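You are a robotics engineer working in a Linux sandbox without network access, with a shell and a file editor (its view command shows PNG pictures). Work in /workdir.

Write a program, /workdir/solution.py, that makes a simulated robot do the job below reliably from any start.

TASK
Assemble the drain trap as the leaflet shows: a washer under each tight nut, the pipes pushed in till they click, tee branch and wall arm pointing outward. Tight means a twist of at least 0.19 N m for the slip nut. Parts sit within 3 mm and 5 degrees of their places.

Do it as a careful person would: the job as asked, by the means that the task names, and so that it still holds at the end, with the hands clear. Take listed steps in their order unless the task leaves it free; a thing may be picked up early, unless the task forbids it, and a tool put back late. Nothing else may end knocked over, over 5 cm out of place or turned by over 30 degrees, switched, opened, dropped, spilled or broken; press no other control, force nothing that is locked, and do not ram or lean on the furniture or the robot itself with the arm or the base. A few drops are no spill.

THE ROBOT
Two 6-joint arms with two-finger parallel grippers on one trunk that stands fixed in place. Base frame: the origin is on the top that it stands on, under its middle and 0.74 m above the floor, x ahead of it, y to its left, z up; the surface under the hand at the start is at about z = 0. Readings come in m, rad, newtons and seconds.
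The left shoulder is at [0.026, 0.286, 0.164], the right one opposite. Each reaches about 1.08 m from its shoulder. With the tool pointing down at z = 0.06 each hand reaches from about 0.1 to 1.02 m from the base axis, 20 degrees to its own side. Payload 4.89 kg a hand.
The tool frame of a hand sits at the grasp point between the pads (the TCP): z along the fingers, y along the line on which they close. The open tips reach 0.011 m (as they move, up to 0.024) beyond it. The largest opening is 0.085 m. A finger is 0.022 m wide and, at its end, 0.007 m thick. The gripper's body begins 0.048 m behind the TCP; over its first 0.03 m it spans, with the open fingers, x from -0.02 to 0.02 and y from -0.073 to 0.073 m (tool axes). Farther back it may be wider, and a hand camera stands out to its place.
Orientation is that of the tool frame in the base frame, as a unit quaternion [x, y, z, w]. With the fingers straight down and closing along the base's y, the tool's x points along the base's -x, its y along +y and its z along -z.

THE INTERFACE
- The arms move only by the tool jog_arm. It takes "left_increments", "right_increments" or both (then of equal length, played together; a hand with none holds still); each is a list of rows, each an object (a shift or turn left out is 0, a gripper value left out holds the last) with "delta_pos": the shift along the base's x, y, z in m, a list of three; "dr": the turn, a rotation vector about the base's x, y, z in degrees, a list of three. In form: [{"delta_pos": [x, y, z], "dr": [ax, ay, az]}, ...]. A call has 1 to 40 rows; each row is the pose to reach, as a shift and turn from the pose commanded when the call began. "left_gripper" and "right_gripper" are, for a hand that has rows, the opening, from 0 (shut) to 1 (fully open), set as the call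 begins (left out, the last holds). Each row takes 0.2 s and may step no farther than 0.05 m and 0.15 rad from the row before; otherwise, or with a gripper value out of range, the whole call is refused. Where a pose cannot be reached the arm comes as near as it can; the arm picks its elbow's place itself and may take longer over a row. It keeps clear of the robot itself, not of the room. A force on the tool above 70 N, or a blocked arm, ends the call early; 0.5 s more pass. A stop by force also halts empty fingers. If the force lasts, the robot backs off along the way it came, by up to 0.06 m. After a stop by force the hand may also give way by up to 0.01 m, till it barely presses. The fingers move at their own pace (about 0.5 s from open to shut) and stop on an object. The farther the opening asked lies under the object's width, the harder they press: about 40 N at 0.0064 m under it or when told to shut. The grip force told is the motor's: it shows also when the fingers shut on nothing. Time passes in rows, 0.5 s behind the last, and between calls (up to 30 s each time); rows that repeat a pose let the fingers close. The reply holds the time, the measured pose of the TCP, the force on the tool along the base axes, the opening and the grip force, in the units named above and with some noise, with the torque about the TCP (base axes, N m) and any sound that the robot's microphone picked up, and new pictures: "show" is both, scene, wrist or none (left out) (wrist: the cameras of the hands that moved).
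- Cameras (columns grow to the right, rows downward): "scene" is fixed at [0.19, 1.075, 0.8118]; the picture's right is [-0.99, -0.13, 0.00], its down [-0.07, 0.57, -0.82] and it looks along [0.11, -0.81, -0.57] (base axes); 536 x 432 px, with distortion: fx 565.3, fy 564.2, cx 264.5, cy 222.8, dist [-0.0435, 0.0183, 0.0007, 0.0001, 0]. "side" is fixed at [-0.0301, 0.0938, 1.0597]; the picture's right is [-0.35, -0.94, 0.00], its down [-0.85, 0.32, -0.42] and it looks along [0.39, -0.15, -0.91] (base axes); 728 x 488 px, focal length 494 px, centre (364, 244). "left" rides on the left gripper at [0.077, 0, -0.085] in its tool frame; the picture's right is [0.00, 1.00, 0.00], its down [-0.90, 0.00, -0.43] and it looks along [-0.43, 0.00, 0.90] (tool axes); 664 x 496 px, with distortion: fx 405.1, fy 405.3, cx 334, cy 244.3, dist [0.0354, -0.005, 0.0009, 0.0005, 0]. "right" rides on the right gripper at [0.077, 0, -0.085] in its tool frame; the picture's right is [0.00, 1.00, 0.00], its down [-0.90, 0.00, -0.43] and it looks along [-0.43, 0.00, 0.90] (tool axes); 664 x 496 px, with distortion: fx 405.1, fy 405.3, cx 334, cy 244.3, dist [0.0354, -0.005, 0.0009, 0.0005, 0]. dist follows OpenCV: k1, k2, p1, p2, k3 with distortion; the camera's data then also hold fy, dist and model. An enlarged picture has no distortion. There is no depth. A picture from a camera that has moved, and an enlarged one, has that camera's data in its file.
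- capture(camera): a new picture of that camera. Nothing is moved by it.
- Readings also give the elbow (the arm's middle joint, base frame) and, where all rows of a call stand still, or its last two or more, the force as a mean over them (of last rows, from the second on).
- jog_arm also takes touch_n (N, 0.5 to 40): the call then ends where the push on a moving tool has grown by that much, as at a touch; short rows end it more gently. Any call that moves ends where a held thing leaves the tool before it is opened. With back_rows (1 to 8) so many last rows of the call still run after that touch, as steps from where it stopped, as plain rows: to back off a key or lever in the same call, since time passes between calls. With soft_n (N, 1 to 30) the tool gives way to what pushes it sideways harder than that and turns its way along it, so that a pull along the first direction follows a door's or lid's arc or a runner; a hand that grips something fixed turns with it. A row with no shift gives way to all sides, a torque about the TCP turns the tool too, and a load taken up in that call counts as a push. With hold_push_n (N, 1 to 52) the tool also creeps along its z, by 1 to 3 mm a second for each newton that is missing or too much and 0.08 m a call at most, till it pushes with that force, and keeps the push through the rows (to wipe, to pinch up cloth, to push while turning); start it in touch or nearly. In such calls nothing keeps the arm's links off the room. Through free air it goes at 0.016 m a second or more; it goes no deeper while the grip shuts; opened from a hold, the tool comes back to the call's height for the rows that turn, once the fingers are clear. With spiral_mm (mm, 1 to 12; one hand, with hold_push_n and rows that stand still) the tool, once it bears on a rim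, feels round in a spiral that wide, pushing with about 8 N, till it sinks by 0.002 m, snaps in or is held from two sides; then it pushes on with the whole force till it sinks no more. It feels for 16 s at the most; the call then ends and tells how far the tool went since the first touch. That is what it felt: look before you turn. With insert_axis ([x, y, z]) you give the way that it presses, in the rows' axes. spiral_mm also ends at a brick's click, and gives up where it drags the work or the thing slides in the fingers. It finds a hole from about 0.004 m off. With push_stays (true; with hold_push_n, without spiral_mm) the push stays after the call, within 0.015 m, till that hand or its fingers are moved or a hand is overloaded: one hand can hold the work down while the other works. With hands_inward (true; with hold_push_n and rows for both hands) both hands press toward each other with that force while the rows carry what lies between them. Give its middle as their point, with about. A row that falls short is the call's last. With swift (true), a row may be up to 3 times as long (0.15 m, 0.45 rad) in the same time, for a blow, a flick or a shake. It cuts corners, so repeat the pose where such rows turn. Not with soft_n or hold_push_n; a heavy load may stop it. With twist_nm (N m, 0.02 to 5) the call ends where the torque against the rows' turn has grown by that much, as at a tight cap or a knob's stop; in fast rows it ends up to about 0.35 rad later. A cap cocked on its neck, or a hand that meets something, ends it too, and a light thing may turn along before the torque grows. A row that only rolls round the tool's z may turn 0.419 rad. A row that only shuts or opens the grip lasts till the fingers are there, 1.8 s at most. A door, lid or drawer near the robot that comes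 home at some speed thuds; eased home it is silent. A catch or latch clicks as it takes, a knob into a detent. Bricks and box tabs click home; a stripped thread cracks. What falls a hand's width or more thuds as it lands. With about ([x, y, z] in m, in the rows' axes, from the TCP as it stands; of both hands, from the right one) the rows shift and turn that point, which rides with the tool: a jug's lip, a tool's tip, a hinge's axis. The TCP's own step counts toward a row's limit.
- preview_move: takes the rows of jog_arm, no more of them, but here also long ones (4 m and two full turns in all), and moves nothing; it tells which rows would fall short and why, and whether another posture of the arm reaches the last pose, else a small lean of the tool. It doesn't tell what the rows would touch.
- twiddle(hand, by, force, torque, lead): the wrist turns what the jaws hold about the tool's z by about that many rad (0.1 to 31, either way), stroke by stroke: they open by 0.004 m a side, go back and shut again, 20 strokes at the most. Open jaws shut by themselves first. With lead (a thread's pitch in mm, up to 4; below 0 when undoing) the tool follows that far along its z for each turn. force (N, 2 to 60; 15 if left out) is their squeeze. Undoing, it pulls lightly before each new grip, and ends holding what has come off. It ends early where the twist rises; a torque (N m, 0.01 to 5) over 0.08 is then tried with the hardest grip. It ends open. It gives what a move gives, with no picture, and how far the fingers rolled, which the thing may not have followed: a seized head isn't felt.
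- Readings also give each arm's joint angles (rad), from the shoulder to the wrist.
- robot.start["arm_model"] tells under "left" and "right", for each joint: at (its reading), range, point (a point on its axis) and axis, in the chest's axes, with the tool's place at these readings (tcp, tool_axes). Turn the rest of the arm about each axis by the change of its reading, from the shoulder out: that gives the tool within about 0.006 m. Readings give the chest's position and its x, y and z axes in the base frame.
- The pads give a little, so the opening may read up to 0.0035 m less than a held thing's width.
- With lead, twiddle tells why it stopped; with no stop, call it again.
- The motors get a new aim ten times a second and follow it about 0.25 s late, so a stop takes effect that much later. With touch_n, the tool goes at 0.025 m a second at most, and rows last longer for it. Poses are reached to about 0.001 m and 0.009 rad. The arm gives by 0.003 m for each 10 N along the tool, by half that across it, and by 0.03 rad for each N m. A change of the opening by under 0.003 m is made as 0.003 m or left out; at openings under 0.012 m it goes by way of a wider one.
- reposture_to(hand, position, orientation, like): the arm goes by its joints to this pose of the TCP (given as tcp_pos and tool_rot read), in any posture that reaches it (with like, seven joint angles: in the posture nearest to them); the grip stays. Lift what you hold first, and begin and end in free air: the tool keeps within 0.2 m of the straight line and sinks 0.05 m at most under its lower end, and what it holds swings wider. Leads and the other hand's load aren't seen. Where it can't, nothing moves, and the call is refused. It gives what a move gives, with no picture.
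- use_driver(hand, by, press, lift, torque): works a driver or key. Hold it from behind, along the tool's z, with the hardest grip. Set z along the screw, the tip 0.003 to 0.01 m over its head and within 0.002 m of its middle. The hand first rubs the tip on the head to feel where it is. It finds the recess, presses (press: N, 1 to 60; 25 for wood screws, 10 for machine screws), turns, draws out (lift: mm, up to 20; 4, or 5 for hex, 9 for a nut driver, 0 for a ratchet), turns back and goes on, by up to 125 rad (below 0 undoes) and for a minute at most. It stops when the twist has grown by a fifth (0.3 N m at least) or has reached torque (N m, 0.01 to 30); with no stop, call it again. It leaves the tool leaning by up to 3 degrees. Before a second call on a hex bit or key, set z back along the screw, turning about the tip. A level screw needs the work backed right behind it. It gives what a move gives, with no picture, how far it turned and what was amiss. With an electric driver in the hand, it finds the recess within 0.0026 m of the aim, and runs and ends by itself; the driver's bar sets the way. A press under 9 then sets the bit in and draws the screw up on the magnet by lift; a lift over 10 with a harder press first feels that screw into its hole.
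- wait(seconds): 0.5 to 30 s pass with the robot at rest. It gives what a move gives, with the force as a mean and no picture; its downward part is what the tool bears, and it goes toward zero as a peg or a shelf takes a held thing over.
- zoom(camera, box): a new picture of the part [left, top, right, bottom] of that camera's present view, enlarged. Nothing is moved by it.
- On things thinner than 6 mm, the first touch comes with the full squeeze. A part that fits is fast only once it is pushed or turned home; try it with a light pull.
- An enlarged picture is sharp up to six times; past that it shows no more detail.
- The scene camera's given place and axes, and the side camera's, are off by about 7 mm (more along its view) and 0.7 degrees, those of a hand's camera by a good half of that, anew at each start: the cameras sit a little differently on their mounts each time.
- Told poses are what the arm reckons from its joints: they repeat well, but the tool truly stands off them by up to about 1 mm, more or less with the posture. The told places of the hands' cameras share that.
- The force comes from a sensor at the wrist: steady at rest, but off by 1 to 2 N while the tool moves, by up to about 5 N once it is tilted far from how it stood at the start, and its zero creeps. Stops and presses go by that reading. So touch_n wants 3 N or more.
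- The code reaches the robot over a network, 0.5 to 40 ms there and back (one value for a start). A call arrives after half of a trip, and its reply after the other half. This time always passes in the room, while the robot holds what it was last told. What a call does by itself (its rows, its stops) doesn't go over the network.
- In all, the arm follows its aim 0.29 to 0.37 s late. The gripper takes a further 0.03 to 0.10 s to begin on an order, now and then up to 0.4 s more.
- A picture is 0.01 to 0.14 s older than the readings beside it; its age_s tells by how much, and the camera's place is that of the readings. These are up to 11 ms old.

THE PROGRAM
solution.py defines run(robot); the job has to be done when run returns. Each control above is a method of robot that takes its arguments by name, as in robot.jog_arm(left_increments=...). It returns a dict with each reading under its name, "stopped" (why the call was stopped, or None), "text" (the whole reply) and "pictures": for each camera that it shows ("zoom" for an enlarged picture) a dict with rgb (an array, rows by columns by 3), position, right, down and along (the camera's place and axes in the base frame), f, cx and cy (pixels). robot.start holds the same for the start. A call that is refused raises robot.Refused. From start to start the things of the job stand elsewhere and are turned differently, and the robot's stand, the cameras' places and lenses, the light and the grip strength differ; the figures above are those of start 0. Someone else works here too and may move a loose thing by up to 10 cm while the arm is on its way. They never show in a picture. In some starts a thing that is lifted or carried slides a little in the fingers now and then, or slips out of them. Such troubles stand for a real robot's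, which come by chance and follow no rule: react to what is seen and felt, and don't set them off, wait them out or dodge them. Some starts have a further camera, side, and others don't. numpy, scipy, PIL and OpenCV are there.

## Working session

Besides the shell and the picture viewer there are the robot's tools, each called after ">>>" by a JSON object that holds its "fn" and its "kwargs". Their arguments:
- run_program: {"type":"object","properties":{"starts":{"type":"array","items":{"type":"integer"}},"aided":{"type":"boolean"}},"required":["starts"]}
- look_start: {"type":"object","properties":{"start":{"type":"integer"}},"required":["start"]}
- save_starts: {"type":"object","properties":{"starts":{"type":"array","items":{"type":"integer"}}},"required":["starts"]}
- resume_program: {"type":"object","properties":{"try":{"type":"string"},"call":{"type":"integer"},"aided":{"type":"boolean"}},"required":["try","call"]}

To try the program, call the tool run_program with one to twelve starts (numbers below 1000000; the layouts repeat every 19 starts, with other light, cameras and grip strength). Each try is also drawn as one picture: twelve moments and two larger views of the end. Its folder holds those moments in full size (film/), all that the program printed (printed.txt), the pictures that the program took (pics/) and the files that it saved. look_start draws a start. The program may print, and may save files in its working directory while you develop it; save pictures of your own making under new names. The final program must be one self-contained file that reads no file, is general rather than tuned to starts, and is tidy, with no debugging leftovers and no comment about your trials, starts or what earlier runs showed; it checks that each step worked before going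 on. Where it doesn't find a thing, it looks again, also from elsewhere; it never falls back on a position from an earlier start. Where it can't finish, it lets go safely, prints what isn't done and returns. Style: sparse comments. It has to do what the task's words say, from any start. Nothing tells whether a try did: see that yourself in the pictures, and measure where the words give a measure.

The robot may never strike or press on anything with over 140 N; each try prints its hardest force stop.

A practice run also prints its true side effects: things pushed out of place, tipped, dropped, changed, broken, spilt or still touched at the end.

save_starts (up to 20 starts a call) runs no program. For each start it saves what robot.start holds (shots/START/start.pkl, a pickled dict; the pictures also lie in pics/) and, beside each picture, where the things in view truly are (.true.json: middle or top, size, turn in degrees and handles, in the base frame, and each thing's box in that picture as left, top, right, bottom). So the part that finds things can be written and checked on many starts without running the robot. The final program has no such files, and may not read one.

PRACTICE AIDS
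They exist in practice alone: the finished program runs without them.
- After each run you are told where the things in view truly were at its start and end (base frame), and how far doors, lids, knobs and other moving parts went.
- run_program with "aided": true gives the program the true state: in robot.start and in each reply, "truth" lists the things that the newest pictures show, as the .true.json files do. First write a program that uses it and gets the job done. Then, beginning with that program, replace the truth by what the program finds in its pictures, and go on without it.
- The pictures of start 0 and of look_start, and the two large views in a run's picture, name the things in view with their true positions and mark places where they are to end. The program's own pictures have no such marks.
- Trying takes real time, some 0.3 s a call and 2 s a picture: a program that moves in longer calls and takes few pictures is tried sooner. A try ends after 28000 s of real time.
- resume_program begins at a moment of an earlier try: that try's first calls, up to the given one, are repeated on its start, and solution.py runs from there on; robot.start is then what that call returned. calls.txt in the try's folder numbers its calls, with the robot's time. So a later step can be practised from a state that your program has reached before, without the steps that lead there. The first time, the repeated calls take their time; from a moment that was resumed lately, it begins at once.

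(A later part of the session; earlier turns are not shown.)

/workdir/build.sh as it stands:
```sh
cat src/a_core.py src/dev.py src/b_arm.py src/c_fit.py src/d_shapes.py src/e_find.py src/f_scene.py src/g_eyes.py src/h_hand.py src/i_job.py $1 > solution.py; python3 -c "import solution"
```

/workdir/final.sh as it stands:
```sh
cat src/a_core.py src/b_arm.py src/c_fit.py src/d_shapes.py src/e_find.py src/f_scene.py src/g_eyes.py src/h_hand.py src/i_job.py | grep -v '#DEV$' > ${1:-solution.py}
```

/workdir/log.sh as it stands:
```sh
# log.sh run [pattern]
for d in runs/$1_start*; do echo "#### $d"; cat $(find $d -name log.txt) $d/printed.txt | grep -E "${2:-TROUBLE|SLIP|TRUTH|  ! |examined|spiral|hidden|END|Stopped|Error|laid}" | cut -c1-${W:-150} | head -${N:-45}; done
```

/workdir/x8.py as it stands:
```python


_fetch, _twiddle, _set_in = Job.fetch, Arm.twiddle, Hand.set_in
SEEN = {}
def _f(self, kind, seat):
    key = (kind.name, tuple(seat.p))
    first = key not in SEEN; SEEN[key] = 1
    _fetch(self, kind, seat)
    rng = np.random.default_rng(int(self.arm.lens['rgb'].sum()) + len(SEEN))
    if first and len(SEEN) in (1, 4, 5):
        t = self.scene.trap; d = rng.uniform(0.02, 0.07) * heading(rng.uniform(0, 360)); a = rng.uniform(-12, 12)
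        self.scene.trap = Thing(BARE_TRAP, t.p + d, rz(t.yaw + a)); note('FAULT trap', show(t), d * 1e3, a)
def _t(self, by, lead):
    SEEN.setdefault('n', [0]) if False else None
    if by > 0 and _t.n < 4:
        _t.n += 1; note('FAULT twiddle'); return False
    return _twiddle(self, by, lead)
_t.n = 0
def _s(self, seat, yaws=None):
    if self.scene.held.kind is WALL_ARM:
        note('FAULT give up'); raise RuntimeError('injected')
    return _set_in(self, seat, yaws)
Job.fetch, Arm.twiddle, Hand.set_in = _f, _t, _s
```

>>> {"fn": "resume_program", "kwargs": {"try": "043_start14", "call": 171}}

```text
start 14: the program ran to its end; ended at 357 s after 48 calls; force stops 0; side effects: none; picture: runs/048_start14/film.png
truly, at the start (base frame, m): clamped trap bend middle [0.194, -0.008, 0.059], turned -99.0 degrees; slip washer middle [0.236, 0.328, 0.009], turned -90.0 degrees; slip washer middle [0.236, 0.256, 0.009], turned -90.0 degrees; slip washer middle [0.236, 0.184, 0.009], turned -90.0 degrees; slip nut middle [0.244, -0.248, 0.014], turned -99.0 degrees; slip nut middle [0.231, -0.326, 0.014], turned -99.0 degrees; baffle tee middle [0.329, 0.289, 0.059], turned -90.0 degrees; wall arm middle [0.326, -0.329, 0.059], turned -99.0 degrees; slip nut middle [0.219, -0.404, 0.014], turned -99.0 degrees; tailpiece middle [0.329, 0.186, 0.047], turned -90.0 degrees; drain trap leaflet middle [0.515, -0.3, 0.133], turned -90.0 degrees; blue work t-shirt middle [0.527, 0.099, 0.04], its own corners (two of the hem, then the upper outer ends) [[0.41, 0.109, 0.002], [0.538, 0.117, 0.002], [0.426, -0.005, 0.002], [0.454, 0.169, 0.001]], the middle of its top edge [0.661, 0.075, 0.005], 13% lying open; slip washer tray middle [0.284, 0.256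, 0.015], turned -90.0 degrees; folded work t-shirt middle [0.529, -0.671, 0.037], turned -89.0 degrees; slip nut tray middle [0.275, -0.333, 0.038], turned -99.0 degrees; folded work t-shirt middle [0.546, -0.666, 0.017], turned -91.0 degrees
truly, at the end (base frame, m): clamped trap bend middle [0.193, -0.005, 0.059], turned -98.0 degrees; slip washer middle [0.236, 0.328, 0.009], turned -90.0 degrees; slip washer middle [0.236, 0.256, 0.009], turned -90.0 degrees; slip washer middle [0.199, 0.04, 0.12], turned -89.0 degrees; slip nut middle [0.199, 0.04, 0.117], turned -120.0 degrees; slip nut middle [0.231, -0.326, 0.014], turned -99.0 degrees; baffle tee middle [0.329, 0.289, 0.059], turned -90.0 degrees; wall arm middle [0.326, -0.329, 0.059], turned -99.0 degrees; slip nut middle [0.218, -0.404, 0.014], turned -99.0 degrees; tailpiece middle [0.329, 0.186, 0.047], turned -90.0 degrees; slip washer tray middle [0.284, 0.256, 0.015], turned -90.0 degrees; blue work t-shirt middle [0.527, 0.099, 0.04], its own corners (two of the hem, then the upper outer ends) [[0.41, 0.109, 0.002], [0.538, 0.117, 0.002], [0.426, -0.005, 0.002], [0.454, 0.169, 0.001]], the middle of its top edge [0.661, 0.075, 0.005], 13% lying open; grinding chamber leaflet middle [0.629, -0.115, 0.813], turned -90.0 degrees
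```

```bash
cd /workdir && N=40 W=170 bash log.sh 048 '.'
```

```text
#### runs/048_start14
take slip nut [201.   37.5 171.4] y-60.0 l[-0.   0.4] part [200.8  37.3 133.5] y0.0 t0.0 s0.84
take slip nut [200.8  37.6 139.3] y-60.0 l[-0.1 -0.1] part [200.7  37.5 133.6] y0.0 t0.0 s0.80
 closed [201.3  37.8 139.7] y-60.0 l[-0.1 -0.1] 56.800000000000004 [2.  0.7 1.2] 39.2
 caught [200.6  38.2 139.7] y-60.0 l[ 0.1 -0.1]
  ! t245 None | it has come off its thread and is still held [200.   39.8 146. ] y100.0 l[0.2 0. ]
 twiddle [200.   39.8 146. ] y100.0 l[0.2 0. ] -2.793 2
 seat [230.6 -14.1 173.3] y-59.6 l[ 0.1 -0.3] [199.5  38.4 118.2] y0.0 t0.0 s0.86 change [-1.7  1.7 -0.3]
 held [230.  -14.4 167.2] y0.4 t0.6 s0.82 change [-0.  -0.7 -0.1]
 held [199.5  38.  158.5] y-0.0 t0.0 s0.85 change [-0.2  0.1 -0.2]
  gap [0.2 0.1 0.8] [-0.6 -0.3  0.6] True
 placed [199.7  38.4 133.3] y0.0 t0.3 s0.87 off [0.2 0.  0. ]
 onto [199.7  38.  171.5] y-69.9 l[ 0.  -0.2] [200.   38.4 133.3] y0.0 t0.3 s0.89
 twiddle [200.   40.1 136.7] y-168.4 l[ 0.1 -0.2] 7.994 4
 twiddle [199.2  40.3 135.8] y-11.0 l[-0.  -0.3] 4.503 4
  twist 0.36 [-0.5 -0.4  0.2] 0.0556
 placed [199.5  39.6 127.4] y-0.0 t0.3 s0.89 off [-0.5  1.2 -0.1]
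```

```bash
cd /workdir && bash build.sh x8.py && cat x5.py | head -60
```

```text
_jog, _init, _search, _fetch = Arm.jog, Job.__init__, Eyes.search, Job.fetch
PLAN, DONE = {}, set()
NAMES = dict(zip(KINDS, ('slip washer', 'slip nut', 'wall arm', 'baffle tee', 'tailpiece')))
def _job_init(self, robot):
    _init(self, robot); self.arm.job = self
    self.rng = np.random.default_rng(int(robot.start['pictures']['left']['rgb'].sum()) + SEED)
def _plan(self, kind, seat):
    key = (kind, tuple(seat.p))
    if key not in DONE:
        DONE.add(key); PLAN.clear()
        if self.rng.random() < ODDS[KINDS.index(kind)]: PLAN[kind] = int(self.rng.uniform(6, 42))
    _fetch(self, kind, seat)
def _slip(self, poses, opening=None, **options):
    job = getattr(self, 'job', None); held = job and job.scene.held
    if held and held.kind in PLAN and not options:
        n = PLAN[held.kind]
        if n < len(poses):
            del PLAN[held.kind]
            if n: _jog(self, poses[:n])
            _jog(self, poses[n:n + 3], held.kind.opening + 0.01)
            _jog(self, [self.aim] * 2, held.kind.width - 0.012 - 0.007 * (held.kind is TAILPIECE))
            self.stopped = 'slipped'; self.resume(); note('SLIP', held.kind.name, show(self.pose))
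            return
        PLAN[held.kind] -= len(poses)
    _jog(self, poses, opening, **options)
def _told(self, kind, hint=None):
    t0 = time.time(); _search(self, kind, hint)
    seen = set()
    for camera in ('left', 'scene'):
        truth = self.arm.robot.capture(camera=camera).get('truth') or []
        seen |= {tuple(np.round(np.array(t['centre']) * 1e3).astype(int).tolist()) for t in truth if t['name'] == NAMES[kind] and 'centre' in t}
    mine = [p.middle * 1e3 for p in self.scene.listed(kind)]
    note('TRUTH', kind.name, '%d/%d' % (len(mine), kind.count), 'real %.0f' % (time.time() - t0),
         [(s, int(min([np.linalg.norm(m - s) for m in mine] + [999]))) for s in seen if min([np.linalg.norm(m - s) for m in mine] + [999]) > 4])
Job.__init__, Arm.jog, Eyes.search, Job.fetch = _job_init, _slip, _told, _plan
SEED, ODDS = 7, (0.4, 0.5, 0.5, 0.5, 0.5)
```

>>> {"fn": "run_program", "kwargs": {"starts": [14,11], "aided": true}}

```text
start 14: the program ran to its end; ended at 604 s after 340 calls; force stops 0; side effects: none; picture: runs/049_start14/film.png
truly, at the start (base frame, m): clamped trap bend middle [0.194, -0.008, 0.059], turned -99.0 degrees; slip washer middle [0.236, 0.328, 0.009], turned -90.0 degrees; slip washer middle [0.236, 0.256, 0.009], turned -90.0 degrees; slip washer middle [0.236, 0.184, 0.009], turned -90.0 degrees; slip nut middle [0.244, -0.248, 0.014], turned -99.0 degrees; slip nut middle [0.231, -0.326, 0.014], turned -99.0 degrees; baffle tee middle [0.329, 0.289, 0.059], turned -90.0 degrees; wall arm middle [0.326, -0.329, 0.059], turned -99.0 degrees; slip nut middle [0.219, -0.404, 0.014], turned -99.0 degrees; tailpiece middle [0.329, 0.186, 0.047], turned -90.0 degrees; drain trap leaflet middle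 [0.515, -0.3, 0.133], turned -90.0 degrees; blue work t-shirt middle [0.527, 0.099, 0.04], its own corners (two of the hem, then the upper outer ends) [[0.41, 0.109, 0.002], [0.538, 0.117, 0.002], [0.426, -0.005, 0.002], [0.454, 0.169, 0.001]], the middle of its top edge [0.661, 0.075, 0.005], 13% lying open; slip washer tray middle [0.284, 0.256, 0.015], turned -90.0 degrees; folded work t-shirt middle [0.529, -0.671, 0.037], turned -89.0 degrees; slip nut tray middle [0.275, -0.333, 0.038], turned -99.0 degrees; folded work t-shirt middle [0.546, -0.666, 0.017], turned -91.0 degrees
truly, at the end (base frame, m): clamped trap bend middle [0.192, -0.005, 0.059], turned -98.0 degrees; slip washer middle [0.236, 0.328, 0.009], turned -90.0 degrees; slip washer middle [0.186, -0.051, 0.12], turned -110.0 degrees; slip washer middle [0.198, 0.041, 0.12], turned -89.0 degrees; slip nut middle [0.198, 0.041, 0.117], turned -102.0 degrees; slip nut middle [0.186, -0.051, 0.117], turned -93.0 degrees; baffle tee middle [0.2, 0.054, 0.149], turned -97.0 degrees; wall arm middle [0.326, -0.33, 0.059], turned -99.0 degrees; slip nut middle [0.218, -0.404, 0.014], turned -99.0 degrees; tailpiece middle [0.329, 0.186, 0.047], turned -90.0 degrees; slip washer tray middle [0.284, 0.256, 0.015], turned -90.0 degrees; blue work t-shirt middle [0.527, 0.099, 0.04], its own corners (two of the hem, then the upper outer ends) [[0.41, 0.109, 0.002], [0.538, 0.117, 0.002], [0.426, -0.005, 0.002], [0.454, 0.169, 0.001]], the middle of its top edge [0.661, 0.075, 0.005], 13% lying open; grinding chamber leaflet middle [0.629, -0.115, 0.813], turned -90.0 degrees
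Stopped: injected. Not done: wall arm, washer on the tee, nut on the tee, tailpiece.

start 11: the program ran to its end; ended at 635 s after 372 calls; force stops 0; side effects: none; picture: runs/049_start11/film.png
truly, at the start (base frame, m): clamped trap bend middle [0.186, -0.024, 0.059], turned 69.0 degrees; slip washer middle [0.252, 0.341, 0.009], turned -88.0 degrees; slip washer middle [0.255, 0.269, 0.009], turned -88.0 degrees; slip washer middle [0.257, 0.197, 0.009], turned -88.0 degrees; slip nut middle [0.259, -0.233, 0.014], turned -98.0 degrees; slip nut middle [0.248, -0.311, 0.014], turned -98.0 degrees; baffle tee middle [0.347, 0.306, 0.059], turned -88.0 degrees; wall arm middle [0.343, -0.312, 0.059], turned -98.0 degrees; slip nut middle [0.237, -0.39, 0.014], turned -98.0 degrees; tailpiece middle [0.35, 0.203, 0.047], turned -88.0 degrees; drain trap leaflet middle [0.531, -0.291, 0.133], turned -92.0 degrees; blue work t-shirt middle [0.527, 0.098, 0.04], its own corners (two of the hem, then the upper outer ends) [[0.41, 0.108, 0.002], [0.538, 0.117, 0.002], [0.426, -0.006, 0.002], [0.454, 0.169, 0.001]], the middle of its top edge [0.661, 0.074, 0.005], 13% lying open; slip washer tray middle [0.303, 0.271, 0.015], turned -88.0 degrees; slip nut tray middle [0.292, -0.317, 0.038], turned -98.0 degrees
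truly, at the end (base frame, m): clamped trap bend middle [0.185, -0.022, 0.059], turned 69.0 degrees; slip washer middle [0.252, 0.341, 0.009], turned -88.0 degrees; slip washer middle [0.201, 0.021, 0.12], turned -127.0 degrees; slip washer middle [0.168, -0.064, 0.12], turned -109.0 degrees; slip nut middle [0.168, -0.065, 0.117], turned -100.0 degrees; slip nut middle [0.201, 0.021, 0.117], turned -93.0 degrees; baffle tee middle [0.163, -0.077, 0.149], turned 69.0 degrees; wall arm middle [0.343, -0.313, 0.059], turned -98.0 degrees; slip nut middle [0.237, -0.39, 0.014], turned -98.0 degrees; tailpiece middle [0.35, 0.203, 0.047], turned -88.0 degrees; slip washer tray middle [0.303, 0.271, 0.015], turned -88.0 degrees; blue work t-shirt middle [0.527, 0.098, 0.04], its own corners (two of the hem, then the upper outer ends) [[0.41, 0.108, 0.002], [0.538, 0.117, 0.002], [0.426, -0.006, 0.002], [0.454, 0.169, 0.001]], the middle of its top edge [0.661, 0.074, 0.005], 13% lying open; grinding chamber leaflet middle [0.629, -0.115, 0.813], turned -90.0 degrees
Stopped: injected. Not done: wall arm, washer on the tee, nut on the tee, tailpiece.
```

```bash
cd /workdir && N=70 W=150 bash log.sh 049 'FAULT|board|TROUBLE|caught|  ! |Stopped|END'
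```

```text
#### runs/049_start11
 board found [181.9 -23.4 118. ] y69.4 t0.0 s0.46
FAULT trap [186.4 -23.5 118.1] y69.2 t0.0 s0.00 [-66.8  -4.3   0. ] -7.935162612467122
TROUBLE t125 the trap is not where it was
 board [115.8 -25.7 118.1] y61.1 t0.0 s0.04
 board found [185.7 -23.1 118. ] y69.2 t0.0 s0.75
 board anew [185.7 -23.1 118. ] y69.2 t0.0 s0.75
FAULT twiddle
FAULT twiddle
FAULT twiddle
FAULT twiddle
TROUBLE t213 the slip nut does not tighten
 caught [169.5 -67.2 139.4] y-59.8 l[ 0.1 -0.1]
TROUBLE t259 the trap is not where it was
 board [185.2 -22.7 118.1] y69.0 t0.0 s0.92
FAULT trap [185.7 -23.1 118.1] y69.2 t0.0 s0.00 [57.5 22.4  0. ] 4.1883934568355485
TROUBLE t410 the trap is not where it was
 board [243.2  -1.1 118.1] y69.6 t0.0 s0.11
 board found [184.5 -22.4 118. ] y68.5 t0.0 s0.76
 board anew [184.5 -22.4 118. ] y68.5 t0.0 s0.76
 board [183.9 -21.5 118.1] y68.9 t0.0 s0.96
FAULT trap [184.5 -22.4 118.1] y68.5 t0.0 s0.00 [-15.1  38.8   0. ] -5.68897876655822
TROUBLE t542 the trap is not where it was
 board [169.4  16.4 118.1] y62.9 t0.0 s0.00
 board found [183.9 -21.4 118. ] y68.7 t0.0 s0.53
 board anew [183.9 -21.4 118. ] y68.7 t0.0 s0.53
TROUBLE t558 the arm fell short of its goal
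  ! t583 snap |  [169.8 -63.1 212.2] y23.8 l[-3.1  4.7]
 board [184.  -22.2 118.1] y68.8 t0.0 s0.78
FAULT give up
    note('FAULT give up'); raise RuntimeError('injected')
END 4 t635 real 356
Stopped: injected. Not done: wall arm, washer on the tee, nut on the tee, tailpiece.
#### runs/049_start14
 board found [190.4  -3.4 118. ] y81.2 t0.0 s0.50
FAULT trap [194.   -8.6 118. ] y-98.8 t0.0 s0.00 [68.6 -8.5  0. ] -9.801026187635763
TROUBLE t127 the trap is not where it was
 board [267.3 -27.6 118. ] y-108.2 t0.0 s0.10
 board found [193.7  -9.2 118. ] y81.2 t0.0 s0.89
 board anew [193.7  -9.2 118. ] y81.2 t0.0 s0.89
FAULT twiddle
FAULT twiddle
FAULT twiddle
FAULT twiddle
TROUBLE t214 the slip nut does not tighten
 caught [201.   37.8 139.2] y-59.9 l[ 0.1 -0.1]
FAULT trap [193.7  -9.2 118. ] y-98.8 t0.0 s0.00 [-24.4   5.1   0. ] -5.143591997060706
TROUBLE t391 the trap is not where it was
 board [175.2  -9.5 118. ] y-103.9 t0.0 s0.13
 board found [192.1  -6.4 118. ] y82.5 t0.0 s0.87
 board anew [192.1  -6.4 118. ] y82.5 t0.0 s0.87
 board [192.   -5.6 118. ] y-97.7 t0.0 s0.84
FAULT trap [192.1  -6.4 118. ] y-97.5 t0.0 s0.00 [-17.2 -36.2   0. ] 2.183978365409505
TROUBLE t519 the trap is not where it was
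 board [186.5 -44.2 118. ] y-97.7 t0.0 s0.62
 board found [191.8  -6.2 118. ] y82.3 t0.0 s0.56
 board anew [191.8  -6.2 118. ] y82.3 t0.0 s0.56
  ! t548 snap |  [198.6  40.5 204.3] y-52.6 l[-0.   0.3]
 board [191.8  -5.7 118. ] y-97.7 t0.0 s0.88
FAULT give up
    note('FAULT give up'); raise RuntimeError('injected')
END 4 t604 real 329
Stopped: injected. Not done: wall arm, washer on the tee, nut on the tee, tailpiece.
```

```bash
cd /workdir && rm -rf src_v7 && cp -r src src_v7 && bash final.sh && wc -l solution.py && awk 'length>120' solution.py | wc -l && python3 -c "import solution" && (python3 -m pyflakes solution.py 2>&1 | head); grep -n "note(\|#DEV\|open(\|truth\|time\." solution.py | head; grep -n "print(" solution.py; sed -n 1,60p solution.py
```

```text
2080 solution.py
0
python3.13: No module named pyflakes
1989:            print(f'Not done: the {kind.name} is fast in its socket but does not point straight outward.')
2076:        print(f'Stopped: {trouble}. Not done: ' + ', '.join(step[0] for step in steps) + '.')
2080:        print(f'The hand is not back at its resting place: {trouble}.')
"""Assembles the drain trap with the left hand, guided by that hand's camera and its sense of force."""
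from contextlib import contextmanager, suppress
from itertools import product

import cv2
import numpy as np
from numpy.lib.stride_tricks import sliding_window_view
from numpy.linalg import norm
from scipy.ndimage import gaussian_filter
from scipy.optimize import least_squares
from scipy.spatial.transform import Rotation as Rot

MM = 0.001
UP = np.array([0.0, 0.0, 1.0])
DOWN = np.diag([-1.0, 1.0, -1.0])
CAM_AT = np.array([0.077, 0.0, -0.085])
CAM_TILT = np.radians(25.4)
CAM_AXES = np.array([[0, 1, 0], [-np.cos(CAM_TILT), 0, -np.sin(CAM_TILT)], [-np.sin(CAM_TILT), 0, np.cos(CAM_TILT)]]).T
FULL_OPEN = 0.085
BENCH_X, BENCH_Y = (0.05, 0.52), (-0.62, 0.58)
MAST = [(0.0, 0.0, 0.04, 1.2, 0.0), (0.04, 0.0, 0.04, 0.11, 0.0)]
OTHER_BASE = np.array([0.06, -0.42, 0.147])
SHELF_X, SHELF_Z = 0.38, 0.635
MAX_ROLL = 169.0
ON_EDGE = 56.0


def rot(v):
    return cv2.Rodrigues(np.asarray(v, float))[0]


def ry(deg):
    return rot([0, np.radians(deg), 0])


def rz(deg):
    return rot([0, 0, np.radians(deg)])


def heading(deg):
    return rz(deg)[:, 0]


def bearing(v):
    return float(np.degrees(np.arctan2(v[1], v[0])))


def wrap(deg):
    return (deg + 180.0) % 360.0 - 180.0


def unit(v):
    return v / norm(v)


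def vec(x, y, z):
    return np.array([x, y, z], float)


def flat(v):
```

>>> {"fn": "run_program", "kwargs": {"starts": [200,201,202,203,204]}}

```text
start 200: the program ran to its end; ended at 695 s after 365 calls; force stops 0; side effects: none; picture: runs/050_start200/film.png
truly, at the start (base frame, m): clamped trap bend middle [0.264, -0.019, 0.059], turned 175.0 degrees; slip washer middle [0.248, 0.329, 0.009], turned -91.0 degrees; slip washer middle [0.247, 0.257, 0.009], turned -91.0 degrees; slip washer middle [0.247, 0.185, 0.009], turned -91.0 degrees; slip nut middle [0.245, -0.241, 0.014], turned -98.0 degrees; slip nut middle [0.234, -0.319, 0.014], turned -98.0 degrees; baffle tee middle [0.341, 0.289, 0.059], turned -91.0 degrees; wall arm middle [0.329, -0.32, 0.059], turned -98.0 degrees; slip nut middle [0.224, -0.397, 0.014], turned -98.0 degrees; tailpiece middle [0.34, 0.186, 0.047], turned -91.0 degrees; blue work t-shirt middle [0.527, 0.099, 0.04], its own corners (two of the hem, then the upper outer ends) [[0.41, 0.109, 0.002], [0.538, 0.117, 0.002], [0.426, -0.005, 0.002], [0.454, 0.169, 0.001]], the middle of its top edge [0.661, 0.075, 0.005], 13% lying open; drain trap leaflet middle [0.52, -0.254, 0.133], turned -88.0 degrees; slip washer tray middle [0.295, 0.256, 0.015], turned -91.0 degrees; folded work t-shirt middle [0.529, -0.671, 0.037], turned -89.0 degrees; folded work t-shirt middle [0.546, -0.666, 0.017], turned -91.0 degrees; shirt board middle [0.535, -0.667, 0.004], turned -90.0 degrees
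truly, at the end (base frame, m): clamped trap bend middle [0.263, -0.017, 0.059], turned 174.0 degrees; slip washer middle [0.309, -0.022, 0.206], turned -91.0 degrees; slip washer middle [0.218, -0.013, 0.12], turned -111.0 degrees; slip washer middle [0.309, -0.022, 0.12], turned -91.0 degrees; slip nut middle [0.309, -0.021, 0.117], turned -90.0 degrees; slip nut middle [0.218, -0.012, 0.117], turned -92.0 degrees; baffle tee middle [0.323, -0.023, 0.149], turned 175.0 degrees; wall arm middle [0.16, -0.008, 0.149], turned 175.0 degrees; slip nut middle [0.309, -0.021, 0.203], turned -112.0 degrees; tailpiece middle [0.309, -0.021, 0.223], turned -83.0 degrees; slip washer tray middle [0.295, 0.256, 0.015], turned -91.0 degrees; blue work t-shirt middle [0.527, 0.099, 0.04], its own corners (two of the hem, then the upper outer ends) [[0.41, 0.109, 0.002], [0.538, 0.117, 0.002], [0.426, -0.005, 0.002], [0.454, 0.169, 0.001]], the middle of its top edge [0.661, 0.075, 0.005], 13% lying open; grinding chamber leaflet middle [0.629, -0.115, 0.813], turned -90.0 degrees

start 201: the program ran to its end; ended at 704 s after 349 calls; force stops 0; side effects: none; picture: runs/050_start201/film.png
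truly, at the start (base frame, m): clamped trap bend middle [0.186, -0.024, 0.059], turned 69.0 degrees; slip washer middle [0.252, 0.341, 0.009], turned -88.0 degrees; slip washer middle [0.255, 0.269, 0.009], turned -88.0 degrees; slip washer middle [0.257, 0.197, 0.009], turned -88.0 degrees; slip nut middle [0.259, -0.233, 0.014], turned -98.0 degrees; slip nut middle [0.248, -0.311, 0.014], turned -98.0 degrees; baffle tee middle [0.347, 0.306, 0.059], turned -88.0 degrees; wall arm middle [0.343, -0.312, 0.059], turned -98.0 degrees; slip nut middle [0.237, -0.39, 0.014], turned -98.0 degrees; tailpiece middle [0.35, 0.203, 0.047], turned -88.0 degrees; drain trap leaflet middle [0.531, -0.291, 0.133], turned -92.0 degrees; blue work t-shirt middle [0.527, 0.098, 0.04], its own corners (two of the hem, then the upper outer ends) [[0.41, 0.108, 0.002], [0.538, 0.117, 0.002], [0.426, -0.006, 0.002], [0.454, 0.169, 0.001]], the middle of its top edge [0.661, 0.074, 0.005], 13% lying open; slip washer tray middle [0.303, 0.271, 0.015], turned -88.0 degrees; slip nut tray middle [0.292, -0.317, 0.038], turned -98.0 degrees
truly, at the end (base frame, m): clamped trap bend middle [0.185, -0.022, 0.059], turned 70.0 degrees; slip washer middle [0.17, -0.065, 0.206], turned -110.0 degrees; slip washer middle [0.201, 0.021, 0.12], turned -107.0 degrees; slip washer middle [0.17, -0.065, 0.12], turned -108.0 degrees; slip nut middle [0.17, -0.065, 0.117], turned -93.0 degrees; slip nut middle [0.201, 0.021, 0.117], turned -91.0 degrees; baffle tee middle [0.165, -0.078, 0.149], turned 69.0 degrees; wall arm middle [0.222, 0.075, 0.149], turned 69.0 degrees; slip nut middle [0.17, -0.065, 0.203], turned -106.0 degrees; tailpiece middle [0.17, -0.065, 0.223], turned -82.0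 degrees; slip washer tray middle [0.303, 0.271, 0.015], turned -88.0 degrees; blue work t-shirt middle [0.527, 0.098, 0.04], its own corners (two of the hem, then the upper outer ends) [[0.41, 0.108, 0.002], [0.538, 0.117, 0.002], [0.426, -0.006, 0.002], [0.454, 0.169, 0.001]], the middle of its top edge [0.661, 0.074, 0.005], 13% lying open; grinding chamber leaflet middle [0.629, -0.115, 0.813], turned -90.0 degrees

start 202: the program ran to its end; ended at 725 s after 383 calls; force stops 0; side effects: none; picture: runs/050_start202/film.png
truly, at the start (base frame, m): clamped trap bend middle [0.172, -0.064, 0.059], turned 61.0 degrees; slip washer middle [0.181, 0.276, 0.009], turned -91.0 degrees; slip washer middle [0.179, 0.204, 0.009], turned -91.0 degrees; slip washer middle [0.178, 0.132, 0.009], turned -91.0 degrees; slip nut middle [0.191, -0.275, 0.014], turned -84.0 degrees; slip nut middle [0.199, -0.354, 0.014], turned -84.0 degrees; baffle tee middle [0.273, 0.236, 0.059], turned -91.0 degrees; wall arm middle [0.291, -0.332, 0.059], turned -84.0 degrees; slip nut middle [0.208, -0.432, 0.014], turned -84.0 degrees; tailpiece middle [0.271, 0.132, 0.047], turned -91.0 degrees; blue work t-shirt middle [0.477, 0.049, 0.04], its own corners (two of the hem, then the upper outer ends) [[0.36, 0.059, 0.002], [0.488, 0.067, 0.002], [0.377, -0.055, 0.002], [0.404, 0.119, 0.001]], the middle of its top edge [0.611, 0.025, 0.005], 13% lying open; folded work t-shirt middle [0.479, -0.721, 0.037], turned -89.0 degrees; folded work t-shirt middle [0.496, -0.716, 0.017], turned -91.0 degrees; shirt board middle [0.485, -0.717, 0.004], turned -90.0 degrees; drain trap leaflet middle [0.493, -0.334, 0.133], turned -93.0 degrees; slip washer tray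 middle [0.227, 0.203, 0.015], turned -91.0 degrees
truly, at the end (base frame, m): clamped trap bend middle [0.171, -0.063, 0.059], turned 61.0 degrees; slip washer middle [0.148, -0.103, 0.206], turned -110.0 degrees; slip washer middle [0.194, -0.022, 0.12], turned -110.0 degrees; slip washer middle [0.149, -0.102, 0.12], turned -90.0 degrees; slip nut middle [0.148, -0.103, 0.117], turned -82.0 degrees; slip nut middle [0.194, -0.023, 0.117], turned -18.0 degrees; baffle tee middle [0.142, -0.115, 0.149], turned 61.0 degrees; wall arm middle [0.223, 0.028, 0.149], turned 60.0 degrees; slip nut middle [0.148, -0.103, 0.203], turned -158.0 degrees; tailpiece middle [0.148, -0.103, 0.223], turned -82.0 degrees; slip washer tray middle [0.227, 0.203, 0.015], turned -91.0 degrees; grinding chamber leaflet middle [0.579, -0.165, 0.813], turned -90.0 degrees; blue work t-shirt middle [0.477, 0.049, 0.04], its own corners (two of the hem, then the upper outer ends) [[0.36, 0.059, 0.002], [0.488, 0.067, 0.002], [0.377, -0.055, 0.002], [0.404, 0.119, 0.001]], the middle of its top edge [0.611, 0.025, 0.005], 13% lying open

start 203: the program ran to its end; ended at 806 s after 428 calls; force stops 0; side effects: none; picture: runs/050_start203/film.png
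truly, at the start (base frame, m): clamped trap bend middle [0.217, -0.081, 0.059], turned -13.0 degrees; slip washer middle [0.202, 0.278, 0.009], turned -87.0 degrees; slip washer middle [0.207, 0.206, 0.009], turned -87.0 degrees; slip washer middle [0.211, 0.134, 0.009], turned -87.0 degrees; slip nut middle [0.196, -0.271, 0.014], turned -86.0 degrees; slip nut middle [0.202, -0.35, 0.014], turned -86.0 degrees; baffle tee middle [0.297, 0.245, 0.059], turned -87.0 degrees; wall arm middle [0.295, -0.33, 0.059], turned -86.0 degrees; slip nut middle [0.208, -0.428, 0.014], turned -86.0 degrees; tailpiece middle [0.303, 0.141, 0.047], turned -87.0 degrees; blue work t-shirt middle [0.477, 0.049, 0.04], its own corners (two of the hem, then the upper outer ends) [[0.36, 0.059, 0.002], [0.488, 0.067, 0.002], [0.377, -0.055, 0.002], [0.404, 0.119, 0.001]], the middle of its top edge [0.611, 0.025, 0.005], 13% lying open; folded work t-shirt middle [0.479, -0.721, 0.037], turned -89.0 degrees; folded work t-shirt middle [0.496, -0.716, 0.017], turned -91.0 degrees; shirt board middle [0.485, -0.717, 0.004], turned -90.0 degrees; slip washer tray middle [0.254, 0.209, 0.015], turned -87.0 degrees
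truly, at the end (base frame, m): clamped trap bend middle [0.216, -0.079, 0.059], turned -14.0 degrees; slip washer middle [0.171, -0.068, 0.206], turned -129.0 degrees; slip washer middle [0.261, -0.09, 0.12], turned -155.0 degrees; slip washer middle [0.172, -0.069, 0.12], turned -109.0 degrees; slip nut middle [0.172, -0.068, 0.117], turned -79.0 degrees; slip nut middle [0.261, -0.09, 0.117], turned -20.0 degrees; baffle tee middle [0.159, -0.065, 0.149], turned -14.0 degrees; wall arm middle [0.318, -0.104, 0.149], turned -13.0 degrees; slip nut middle [0.172, -0.068, 0.203], turned -157.0 degrees; tailpiece middle [0.172, -0.068, 0.223], turned -83.0 degrees; slip washer tray middle [0.254, 0.209, 0.015], turned -87.0 degrees; grinding chamber leaflet middle [0.579, -0.165, 0.813], turned -90.0 degrees; blue work t-shirt middle [0.477, 0.049, 0.04], its own corners (two of the hem, then the upper outer ends) [[0.36, 0.059, 0.002], [0.488, 0.067, 0.002], [0.377, -0.055, 0.002], [0.404, 0.119, 0.001]], the middle of its top edge [0.611, 0.025, 0.005], 13% lying open

start 204: the program ran to its end; ended at 749 s after 383 calls; force stops 0; side effects: none; picture: runs/050_start204/film.png
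truly, at the start (base frame, m): clamped trap bend middle [0.194, -0.008, 0.059], turned -99.0 degrees; slip washer middle [0.236, 0.328, 0.009], turned -90.0 degrees; slip washer middle [0.236, 0.256, 0.009], turned -90.0 degrees; slip washer middle [0.237, 0.184, 0.009], turned -90.0 degrees; slip nut middle [0.244, -0.248, 0.014], turned -99.0 degrees; slip nut middle [0.231, -0.326, 0.014], turned -99.0 degrees; baffle tee middle [0.329, 0.289, 0.059], turned -90.0 degrees; wall arm middle [0.326, -0.329, 0.059], turned -99.0 degrees; slip nut middle [0.218, -0.404, 0.014], turned -99.0 degrees; tailpiece middle [0.33, 0.186, 0.047], turned -90.0 degrees; drain trap leaflet middle [0.515, -0.3, 0.133], turned -90.0 degrees; blue work t-shirt middle [0.527, 0.098, 0.04], its own corners (two of the hem, then the upper outer ends) [[0.41, 0.108, 0.002], [0.538, 0.117, 0.002], [0.426, -0.006, 0.002], [0.454, 0.169, 0.001]], the middle of its top edge [0.661, 0.074, 0.005], 13% lying open; slip nut tray middle [0.274, -0.333, 0.038], turned -99.0 degrees
truly, at the end (base frame, m): clamped trap bend middle [0.193, -0.006, 0.059], turned -99.0 degrees; slip washer middle [0.2, 0.039, 0.206], turned -110.0 degrees; slip washer middle [0.187, -0.052, 0.12], turned -110.0 degrees; slip washer middle [0.2, 0.039, 0.12], turned -90.0 degrees; slip nut middle [0.2, 0.039, 0.117], turned -93.0 degrees; slip nut middle [0.186, -0.052, 0.117], turned -113.0 degrees; baffle tee middle [0.202, 0.052, 0.149], turned -99.0 degrees; wall arm middle [0.176, -0.109, 0.149], turned -100.0 degrees; slip nut middle [0.2, 0.039, 0.203], turned -133.0 degrees; tailpiece middle [0.2, 0.039, 0.223], turned -83.0 degrees; slip washer tray middle [0.284, 0.256, 0.015], turned -90.0 degrees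; blue work t-shirt middle [0.527, 0.098, 0.04], its own corners (two of the hem, then the upper outer ends) [[0.41, 0.108, 0.002], [0.538, 0.117, 0.002], [0.426, -0.006, 0.002], [0.454, 0.169, 0.001]], the middle of its top edge [0.661, 0.074, 0.005], 13% lying open; grinding chamber leaflet middle [0.629, -0.115, 0.813], turned -90.0 degrees
```

>>> {"fn": "run_program", "kwargs": {"starts": [205,206,207,208,209]}}

```text
start 205: the program ran to its end; ended at 738 s after 374 calls; force stops 0; side effects: none; picture: runs/051_start205/film.png
truly, at the start (base frame, m): clamped trap bend middle [0.24, 0.003, 0.059], turned 159.0 degrees; slip washer middle [0.226, 0.331, 0.009], turned -83.0 degrees; slip washer middle [0.234, 0.259, 0.009], turned -83.0 degrees; slip washer middle [0.243, 0.188, 0.009], turned -83.0 degrees; slip nut middle [0.224, -0.249, 0.014], turned -81.0 degrees; slip nut middle [0.237, -0.327, 0.014], turned -81.0 degrees; baffle tee middle [0.323, 0.303, 0.059], turned -83.0 degrees; wall arm middle [0.328, -0.299, 0.059], turned -81.0 degrees; slip nut middle [0.25, -0.405, 0.014], turned -81.0 degrees; tailpiece middle [0.335, 0.201, 0.047], turned -83.0 degrees; drain trap leaflet middle [0.524, -0.29, 0.133], turned -93.0 degrees; blue work t-shirt middle [0.527, 0.098, 0.04], its own corners (two of the hem, then the upper outer ends) [[0.41, 0.108, 0.002], [0.538, 0.117, 0.002], [0.426, -0.006, 0.002], [0.454, 0.169, 0.001]], the middle of its top edge [0.661, 0.074, 0.005], 13% lying open; slip nut tray middle [0.281, -0.32, 0.038], turned -81.0 degrees; slip washer tray middle [0.282, 0.265, 0.015], turned -83.0 degrees
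truly, at the end (base frame, m): clamped trap bend middle [0.24, 0.005, 0.059], turned 158.0 degrees; slip washer middle [0.283, -0.012, 0.206], turned -122.0 degrees; slip washer middle [0.198, 0.022, 0.12], turned -103.0 degrees; slip washer middle [0.283, -0.012, 0.12], turned -105.0 degrees; slip nut middle [0.283, -0.012, 0.117], turned -1.0 degrees; slip nut middle [0.197, 0.022, 0.117], turned -94.0 degrees; baffle tee middle [0.296, -0.017, 0.149], turned 159.0 degrees; wall arm middle [0.144, 0.043, 0.149], turned 158.0 degrees; slip nut middle [0.283, -0.012, 0.203], turned -75.0 degrees; tailpiece middle [0.283, -0.012, 0.223], turned -83.0 degrees; slip washer tray middle [0.282, 0.265, 0.015], turned -83.0 degrees; blue work t-shirt middle [0.527, 0.098, 0.04], its own corners (two of the hem, then the upper outer ends) [[0.41, 0.108, 0.002], [0.538, 0.117, 0.002], [0.426, -0.006, 0.002], [0.454, 0.169, 0.001]], the middle of its top edge [0.661, 0.074, 0.005], 13% lying open; grinding chamber leaflet middle [0.629, -0.115, 0.813], turned -90.0 degrees

start 206: the program ran to its end; ended at 716 s after 375 calls; force stops 0; side effects: none; picture: runs/051_start206/film.png
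truly, at the start (base frame, m): clamped trap bend middle [0.187, -0.121, 0.059], turned 0.0 degrees; slip washer middle [0.248, 0.225, 0.009], turned -94.0 degrees; slip washer middle [0.243, 0.153, 0.009], turned -94.0 degrees; slip washer middle [0.239, 0.081, 0.009], turned -94.0 degrees; slip nut middle [0.248, -0.298, 0.014], turned -84.0 degrees; slip nut middle [0.256, -0.376, 0.014], turned -84.0 degrees; baffle tee middle [0.338, 0.181, 0.059], turned -94.0 degrees; wall arm middle [0.348, -0.355, 0.059], turned -84.0 degrees; slip nut middle [0.264, -0.455, 0.014], turned -84.0 degrees; tailpiece middle [0.332, 0.077, 0.047], turned -94.0 degrees; drain trap leaflet middle [0.526, -0.385, 0.133], turned -90.0 degrees; blue work t-shirt middle [0.527, -0.001, 0.04], its own corners (two of the hem, then the upper outer ends) [[0.41, 0.009, 0.002], [0.538, 0.017, 0.002], [0.427, -0.105, 0.002], [0.454, 0.069, 0.001]], the middle of its top edge [0.661, -0.025, 0.005], 13% lying open; folded work t-shirt middle [0.529, -0.771, 0.037], turned -89.0 degrees; folded work t-shirt middle [0.546, -0.766, 0.017], turned -91.0 degrees; shirt board middle [0.535, -0.767, 0.004], turned -90.0 degrees; slip nut tray middle [0.3, -0.372, 0.038], turned -84.0 degrees
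truly, at the end (base frame, m): clamped trap bend middle [0.186, -0.119, 0.059], turned 0.0 degrees; slip washer middle [0.232, -0.119, 0.12], turned -94.0 degrees; slip washer middle [0.14, -0.119, 0.206], turned -94.0 degrees; slip washer middle [0.14, -0.119, 0.12], turned -94.0 degrees; slip nut middle [0.14, -0.119, 0.117], turned -78.0 degrees; slip nut middle [0.232, -0.119, 0.117], turned -98.0 degrees; baffle tee middle [0.127, -0.119, 0.149], turned 0.0 degrees; wall arm middle [0.29, -0.118, 0.149], turned 1.0 degrees; slip nut middle [0.14, -0.119, 0.203], turned 141.0 degrees; tailpiece middle [0.14, -0.119, 0.223], turned -82.0 degrees; slip washer tray middle [0.291, 0.15, 0.015], turned -94.0 degrees; grinding chamber leaflet middle [0.629, -0.215, 0.813], turned -90.0 degrees; blue work t-shirt middle [0.527, -0.001, 0.04], its own corners (two of the hem, then the upper outer ends) [[0.41, 0.009, 0.002], [0.538, 0.017, 0.002], [0.427, -0.105, 0.002], [0.454, 0.069, 0.001]], the middle of its top edge [0.661, -0.025, 0.005], 13% lying open

start 207: the program ran to its end; ended at 715 s after 386 calls; force stops 0; side effects: none; picture: runs/051_start207/film.png
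truly, at the start (base frame, m): clamped trap bend middle [0.227, -0.007, 0.059], turned 144.0 degrees; slip washer middle [0.259, 0.328, 0.009], turned -92.0 degrees; slip washer middle [0.256, 0.256, 0.009], turned -92.0 degrees; slip washer middle [0.254, 0.184, 0.009], turned -92.0 degrees; slip nut middle [0.227, -0.218, 0.014], turned -88.0 degrees; slip nut middle [0.231, -0.297, 0.014], turned -88.0 degrees; baffle tee middle [0.35, 0.286, 0.059], turned -92.0 degrees; wall arm middle [0.324, -0.281, 0.059], turned -88.0 degrees; slip nut middle [0.234, -0.376, 0.014], turned -88.0 degrees; tailpiece middle [0.347, 0.182, 0.047], turned -92.0 degrees; drain trap leaflet middle [0.514, -0.271, 0.133], turned -89.0 degrees; blue work t-shirt middle [0.527, 0.098, 0.04], its own corners (two of the hem, then the upper outer ends) [[0.41, 0.108, 0.002], [0.538, 0.117, 0.002], [0.426, -0.006, 0.002], [0.454, 0.169, 0.001]], the middle of its top edge [0.661, 0.074, 0.005], 13% lying open; slip washer tray middle [0.304, 0.254, 0.015], turned -92.0 degrees; slip nut tray middle [0.275, -0.295, 0.038], turned -88.0 degrees
truly, at the end (base frame, m): clamped trap bend middle [0.227, -0.006, 0.059], turned 144.0 degrees; slip washer middle [0.264, -0.033, 0.206], turned -131.0 degrees; slip washer middle [0.189, 0.021, 0.12], turned -110.0 degrees; slip washer middle [0.264, -0.033, 0.12], turned -92.0 degrees; slip nut middle [0.264, -0.033, 0.117], turned -166.0 degrees; slip nut middle [0.189, 0.021, 0.117], turned -102.0 degrees; baffle tee middle [0.275, -0.041, 0.149], turned 144.0 degrees; wall arm middle [0.141, 0.053, 0.149], turned 147.0 degrees; slip nut middle [0.264, -0.033, 0.203], turned -102.0 degrees; tailpiece middle [0.264, -0.033, 0.223], turned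 -82.0 degrees; slip washer tray middle [0.304, 0.254, 0.015], turned -92.0 degrees; blue work t-shirt middle [0.527, 0.098, 0.04], its own corners (two of the hem, then the upper outer ends) [[0.41, 0.108, 0.002], [0.538, 0.117, 0.002], [0.426, -0.006, 0.002], [0.454, 0.169, 0.001]], the middle of its top edge [0.661, 0.074, 0.005], 13% lying open; grinding chamber leaflet middle [0.629, -0.115, 0.813], turned -90.0 degrees

start 208: the program ran to its end; ended at 667 s after 353 calls; force stops 0; side effects: none; picture: runs/051_start208/film.png
truly, at the start (base frame, m): clamped trap bend middle [0.231, -0.04, 0.059], turned -81.0 degrees; slip washer middle [0.225, 0.322, 0.009], turned -88.0 degrees; slip washer middle [0.228, 0.25, 0.009], turned -88.0 degrees; slip washer middle [0.231, 0.179, 0.009], turned -88.0 degrees; slip nut middle [0.232, -0.21, 0.014], turned -90.0 degrees; slip nut middle [0.233, -0.289, 0.014], turned -90.0 degrees; baffle tee middle [0.32, 0.287, 0.059], turned -88.0 degrees; wall arm middle [0.327, -0.277, 0.059], turned -90.0 degrees; slip nut middle [0.233, -0.368, 0.014], turned -90.0 degrees; tailpiece middle [0.323, 0.184, 0.047], turned -88.0 degrees; drain trap leaflet middle [0.536, -0.263, 0.133], turned -100.0 degrees; blue work t-shirt middle [0.527, 0.098, 0.04], its own corners (two of the hem, then the upper outer ends) [[0.41, 0.108, 0.002], [0.538, 0.117, 0.002], [0.426, -0.006, 0.002], [0.454, 0.169, 0.001]], the middle of its top edge [0.661, 0.074, 0.005], 13% lying open; slip nut tray middle [0.277, -0.289, 0.038], turned -90.0 degrees; grinding chamber leaflet middle [0.629, -0.115, 0.813], turned -90.0 degrees; slip washer tray middle [0.276, 0.252, 0.015], turned -88.0 degrees
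truly, at the end (base frame, m): clamped trap bend middle [0.231, -0.039, 0.059], turned -82.0 degrees; slip washer middle [0.224, 0.007, 0.206], turned -128.0 degrees; slip washer middle [0.237, -0.084, 0.12], turned -128.0 degrees; slip washer middle [0.224, 0.007, 0.12], turned -109.0 degrees; slip nut middle [0.224, 0.007, 0.117], turned -83.0 degrees; slip nut middle [0.237, -0.084, 0.117], turned -105.0 degrees; baffle tee middle [0.222, 0.02, 0.149], turned -82.0 degrees; wall arm middle [0.245, -0.142, 0.149], turned -82.0 degrees; slip nut middle [0.224, 0.007, 0.203], turned -104.0 degrees; tailpiece middle [0.224, 0.007, 0.223], turned -84.0 degrees; slip washer tray middle [0.276, 0.252, 0.015], turned -88.0 degrees; blue work t-shirt middle [0.527, 0.098, 0.04], its own corners (two of the hem, then the upper outer ends) [[0.41, 0.108, 0.002], [0.538, 0.117, 0.002], [0.426, -0.006, 0.002], [0.454, 0.169, 0.001]], the middle of its top edge [0.661, 0.074, 0.005], 13% lying open; grinding chamber leaflet middle [0.629, -0.115, 0.813], turned -90.0 degrees

start 209: the program ran to its end; ended at 682 s after 357 calls; force stops 0; side effects: none; picture: runs/051_start209/film.png
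truly, at the start (base frame, m): clamped trap bend middle [0.221, -0.012, 0.059], turned -31.0 degrees; slip washer middle [0.251, 0.341, 0.009], turned -92.0 degrees; slip washer middle [0.248, 0.269, 0.009], turned -92.0 degrees; slip washer middle [0.246, 0.197, 0.009], turned -92.0 degrees; slip nut middle [0.228, -0.259, 0.014], turned -78.0 degrees; slip nut middle [0.245, -0.337, 0.014], turned -78.0 degrees; baffle tee middle [0.343, 0.298, 0.059], turned -92.0 degrees; wall arm middle [0.334, -0.306, 0.059], turned -78.0 degrees; slip nut middle [0.261, -0.414, 0.014], turned -78.0 degrees; tailpiece middle [0.339, 0.195, 0.047], turned -92.0 degrees; blue work t-shirt middle [0.527, 0.098, 0.04], its own corners (two of the hem, then the upper outer ends) [[0.41, 0.108, 0.002], [0.538, 0.117, 0.002], [0.426, -0.006, 0.002], [0.454, 0.169, 0.001]], the middle of its top edge [0.661, 0.074, 0.005], 13% lying open; drain trap leaflet middle [0.525, -0.3, 0.133], turned -90.0 degrees; folded work t-shirt middle [0.529, -0.671, 0.037], turned -89.0 degrees; slip washer tray middle [0.296, 0.267, 0.015], turned -92.0 degrees; folded work t-shirt middle [0.546, -0.666, 0.017], turned -91.0 degrees; shirt board middle [0.535, -0.667, 0.004], turned -90.0 degrees
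truly, at the end (base frame, m): clamped trap bend middle [0.221, -0.01, 0.059], turned -32.0 degrees; slip washer middle [0.182, 0.014, 0.206], turned -110.0 degrees; slip washer middle [0.26, -0.035, 0.12], turned -112.0 degrees; slip washer middle [0.182, 0.014, 0.12], turned -94.0 degrees; slip nut middle [0.182, 0.014, 0.117], turned -73.0 degrees; slip nut middle [0.182, 0.014, 0.203], turned -73.0 degrees; baffle tee middle [0.17, 0.021, 0.149], turned -32.0 degrees; wall arm middle [0.309, -0.065, 0.149], turned -31.0 degrees; slip nut middle [0.26, -0.035, 0.117], turned -52.0 degrees; tailpiece middle [0.182, 0.014, 0.223], turned -92.0 degrees; slip washer tray middle [0.296, 0.267, 0.015], turned -92.0 degrees; blue work t-shirt middle [0.527, 0.098, 0.04], its own corners (two of the hem, then the upper outer ends) [[0.41, 0.108, 0.002], [0.538, 0.117, 0.002], [0.426, -0.006, 0.002], [0.454, 0.169, 0.001]], the middle of its top edge [0.661, 0.074, 0.005], 13% lying open; grinding chamber leaflet middle [0.629, -0.115, 0.813], turned -90.0 degrees
```

```bash
cd /workdir && ls runs/051_start207 runs/051_start207/film; ls runs/051_start207/pics | wc -l; cat runs/05[01]_*/printed.txt; awk '{print $1, $2, $4}' runs/051_start207/calls.txt | sed -n '195,310p' | awk '{printf "%s:%s:%s  ", $1,$2,substr($3,1,4)} NR%10==0 {print ""}'; cat picof.py
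```

```text
runs/051_start207:
calls.txt
film
film.png
pics
printed.txt
solution.py

runs/051_start207/film:
00_0s.png
01_29s.png
02_57s.png
03_81s.png
04_104s.png
05_140s.png
06_186s.png
07_276s.png
08_345s.png
09_459s.png
10_568s.png
11_715s.png
274
195:311.2:prev  196:314.8:jog_  197:314.8:zoom  198:316.0:jog_  199:322.2:jog_  200:322.2:zoom  201:324.0:jog_  202:326.8:jog_  203:326.8:prev  204:329.0:jog_  
205:329.1:prev  206:332.2:jog_  207:332.2:zoom  208:332.3:zoom  209:334.0:jog_  210:334.0:zoom  211:335.2:jog_  212:338.0:jog_  213:339.4:jog_  214:341.2:jog_  
215:343.0:jog_  216:343.0:zoom  217:343.0:prev  218:344.6:jog_  219:344.6:zoom  220:345.9:jog_  221:349.1:jog_  222:378.2:twid  223:411.2:twid  224:413.0:jog_  
225:414.2:jog_  226:415.9:jog_  227:417.7:jog_  228:417.7:zoom  229:418.1:prev  230:420.4:jog_  231:420.4:capt  232:420.9:prev  233:426.7:jog_  234:426.7:zoom  
235:428.0:jog_  236:430.8:jog_  237:430.8:zoom  238:432.7:jog_  239:435.5:jog_  240:435.5:prev  241:437.6:jog_  242:437.7:prev  243:443.9:jog_  244:443.9:zoom  
245:444.0:zoom  246:445.7:jog_  247:445.7:zoom  248:447.1:jog_  249:450.0:jog_  250:453.5:jog_  251:454.9:jog_  252:456.3:jog_  253:457.7:jog_  254:459.0:jog_  
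255:460.4:jog_  256:461.8:jog_  257:463.2:jog_  258:465.4:jog_  259:467.4:jog_  260:467.4:zoom  261:468.1:prev  262:470.3:jog_  263:470.3:capt  264:470.6:prev  
265:475.4:jog_  266:475.4:zoom  267:476.7:jog_  268:480.9:jog_  269:480.9:zoom  270:482.7:jog_  271:485.5:jog_  272:485.5:prev  273:487.5:jog_  274:487.6:prev  
275:493.7:jog_  276:493.8:zoom  277:493.8:zoom  278:495.5:jog_  279:495.5:zoom  280:496.7:jog_  281:499.7:jog_  282:503.0:jog_  283:504.3:jog_  284:505.7:jog_  
285:507.1:jog_  286:508.5:jog_  287:509.9:jog_  288:511.2:jog_  289:512.6:jog_  290:514.0:jog_  291:515.8:jog_  292:518.0:jog_  293:518.0:zoom  294:518.7:prev  
295:523.2:jog_  296:526.6:jog_  297:526.6:zoom  298:527.9:jog_  299:534.2:jog_  300:534.2:zoom  301:536.3:jog_  302:539.3:jog_  303:539.3:prev  304:541.2:jog_  
305:541.3:prev  306:545.7:jog_  307:545.7:zoom  308:545.8:zoom  309:547.4:jog_  310:547.4:zoom  import sys, glob, os, re
def pics(run):
    calls = [l.split() for l in open(f'runs/{run}/calls.txt')]
    calls = [(int(c[0]), float(c[1]), c[3]) for c in calls if len(c) > 3 and c[3] in ('zoom', 'capture')]
    files = sorted((f for f in glob.glob(f'runs/{run}/pics/*.png') if not os.path.basename(f).startswith('000_')), key=lambda f: int(os.path.basename(f).split('_')[0]))
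    assert len(calls) == len(files), (len(calls), len(files))
    return {c[0]: f for c, f in zip(calls, files)}
if __name__ == '__main__':
    p = pics(sys.argv[1]); print(' '.join(p[int(c)] for c in sys.argv[2:]))
```

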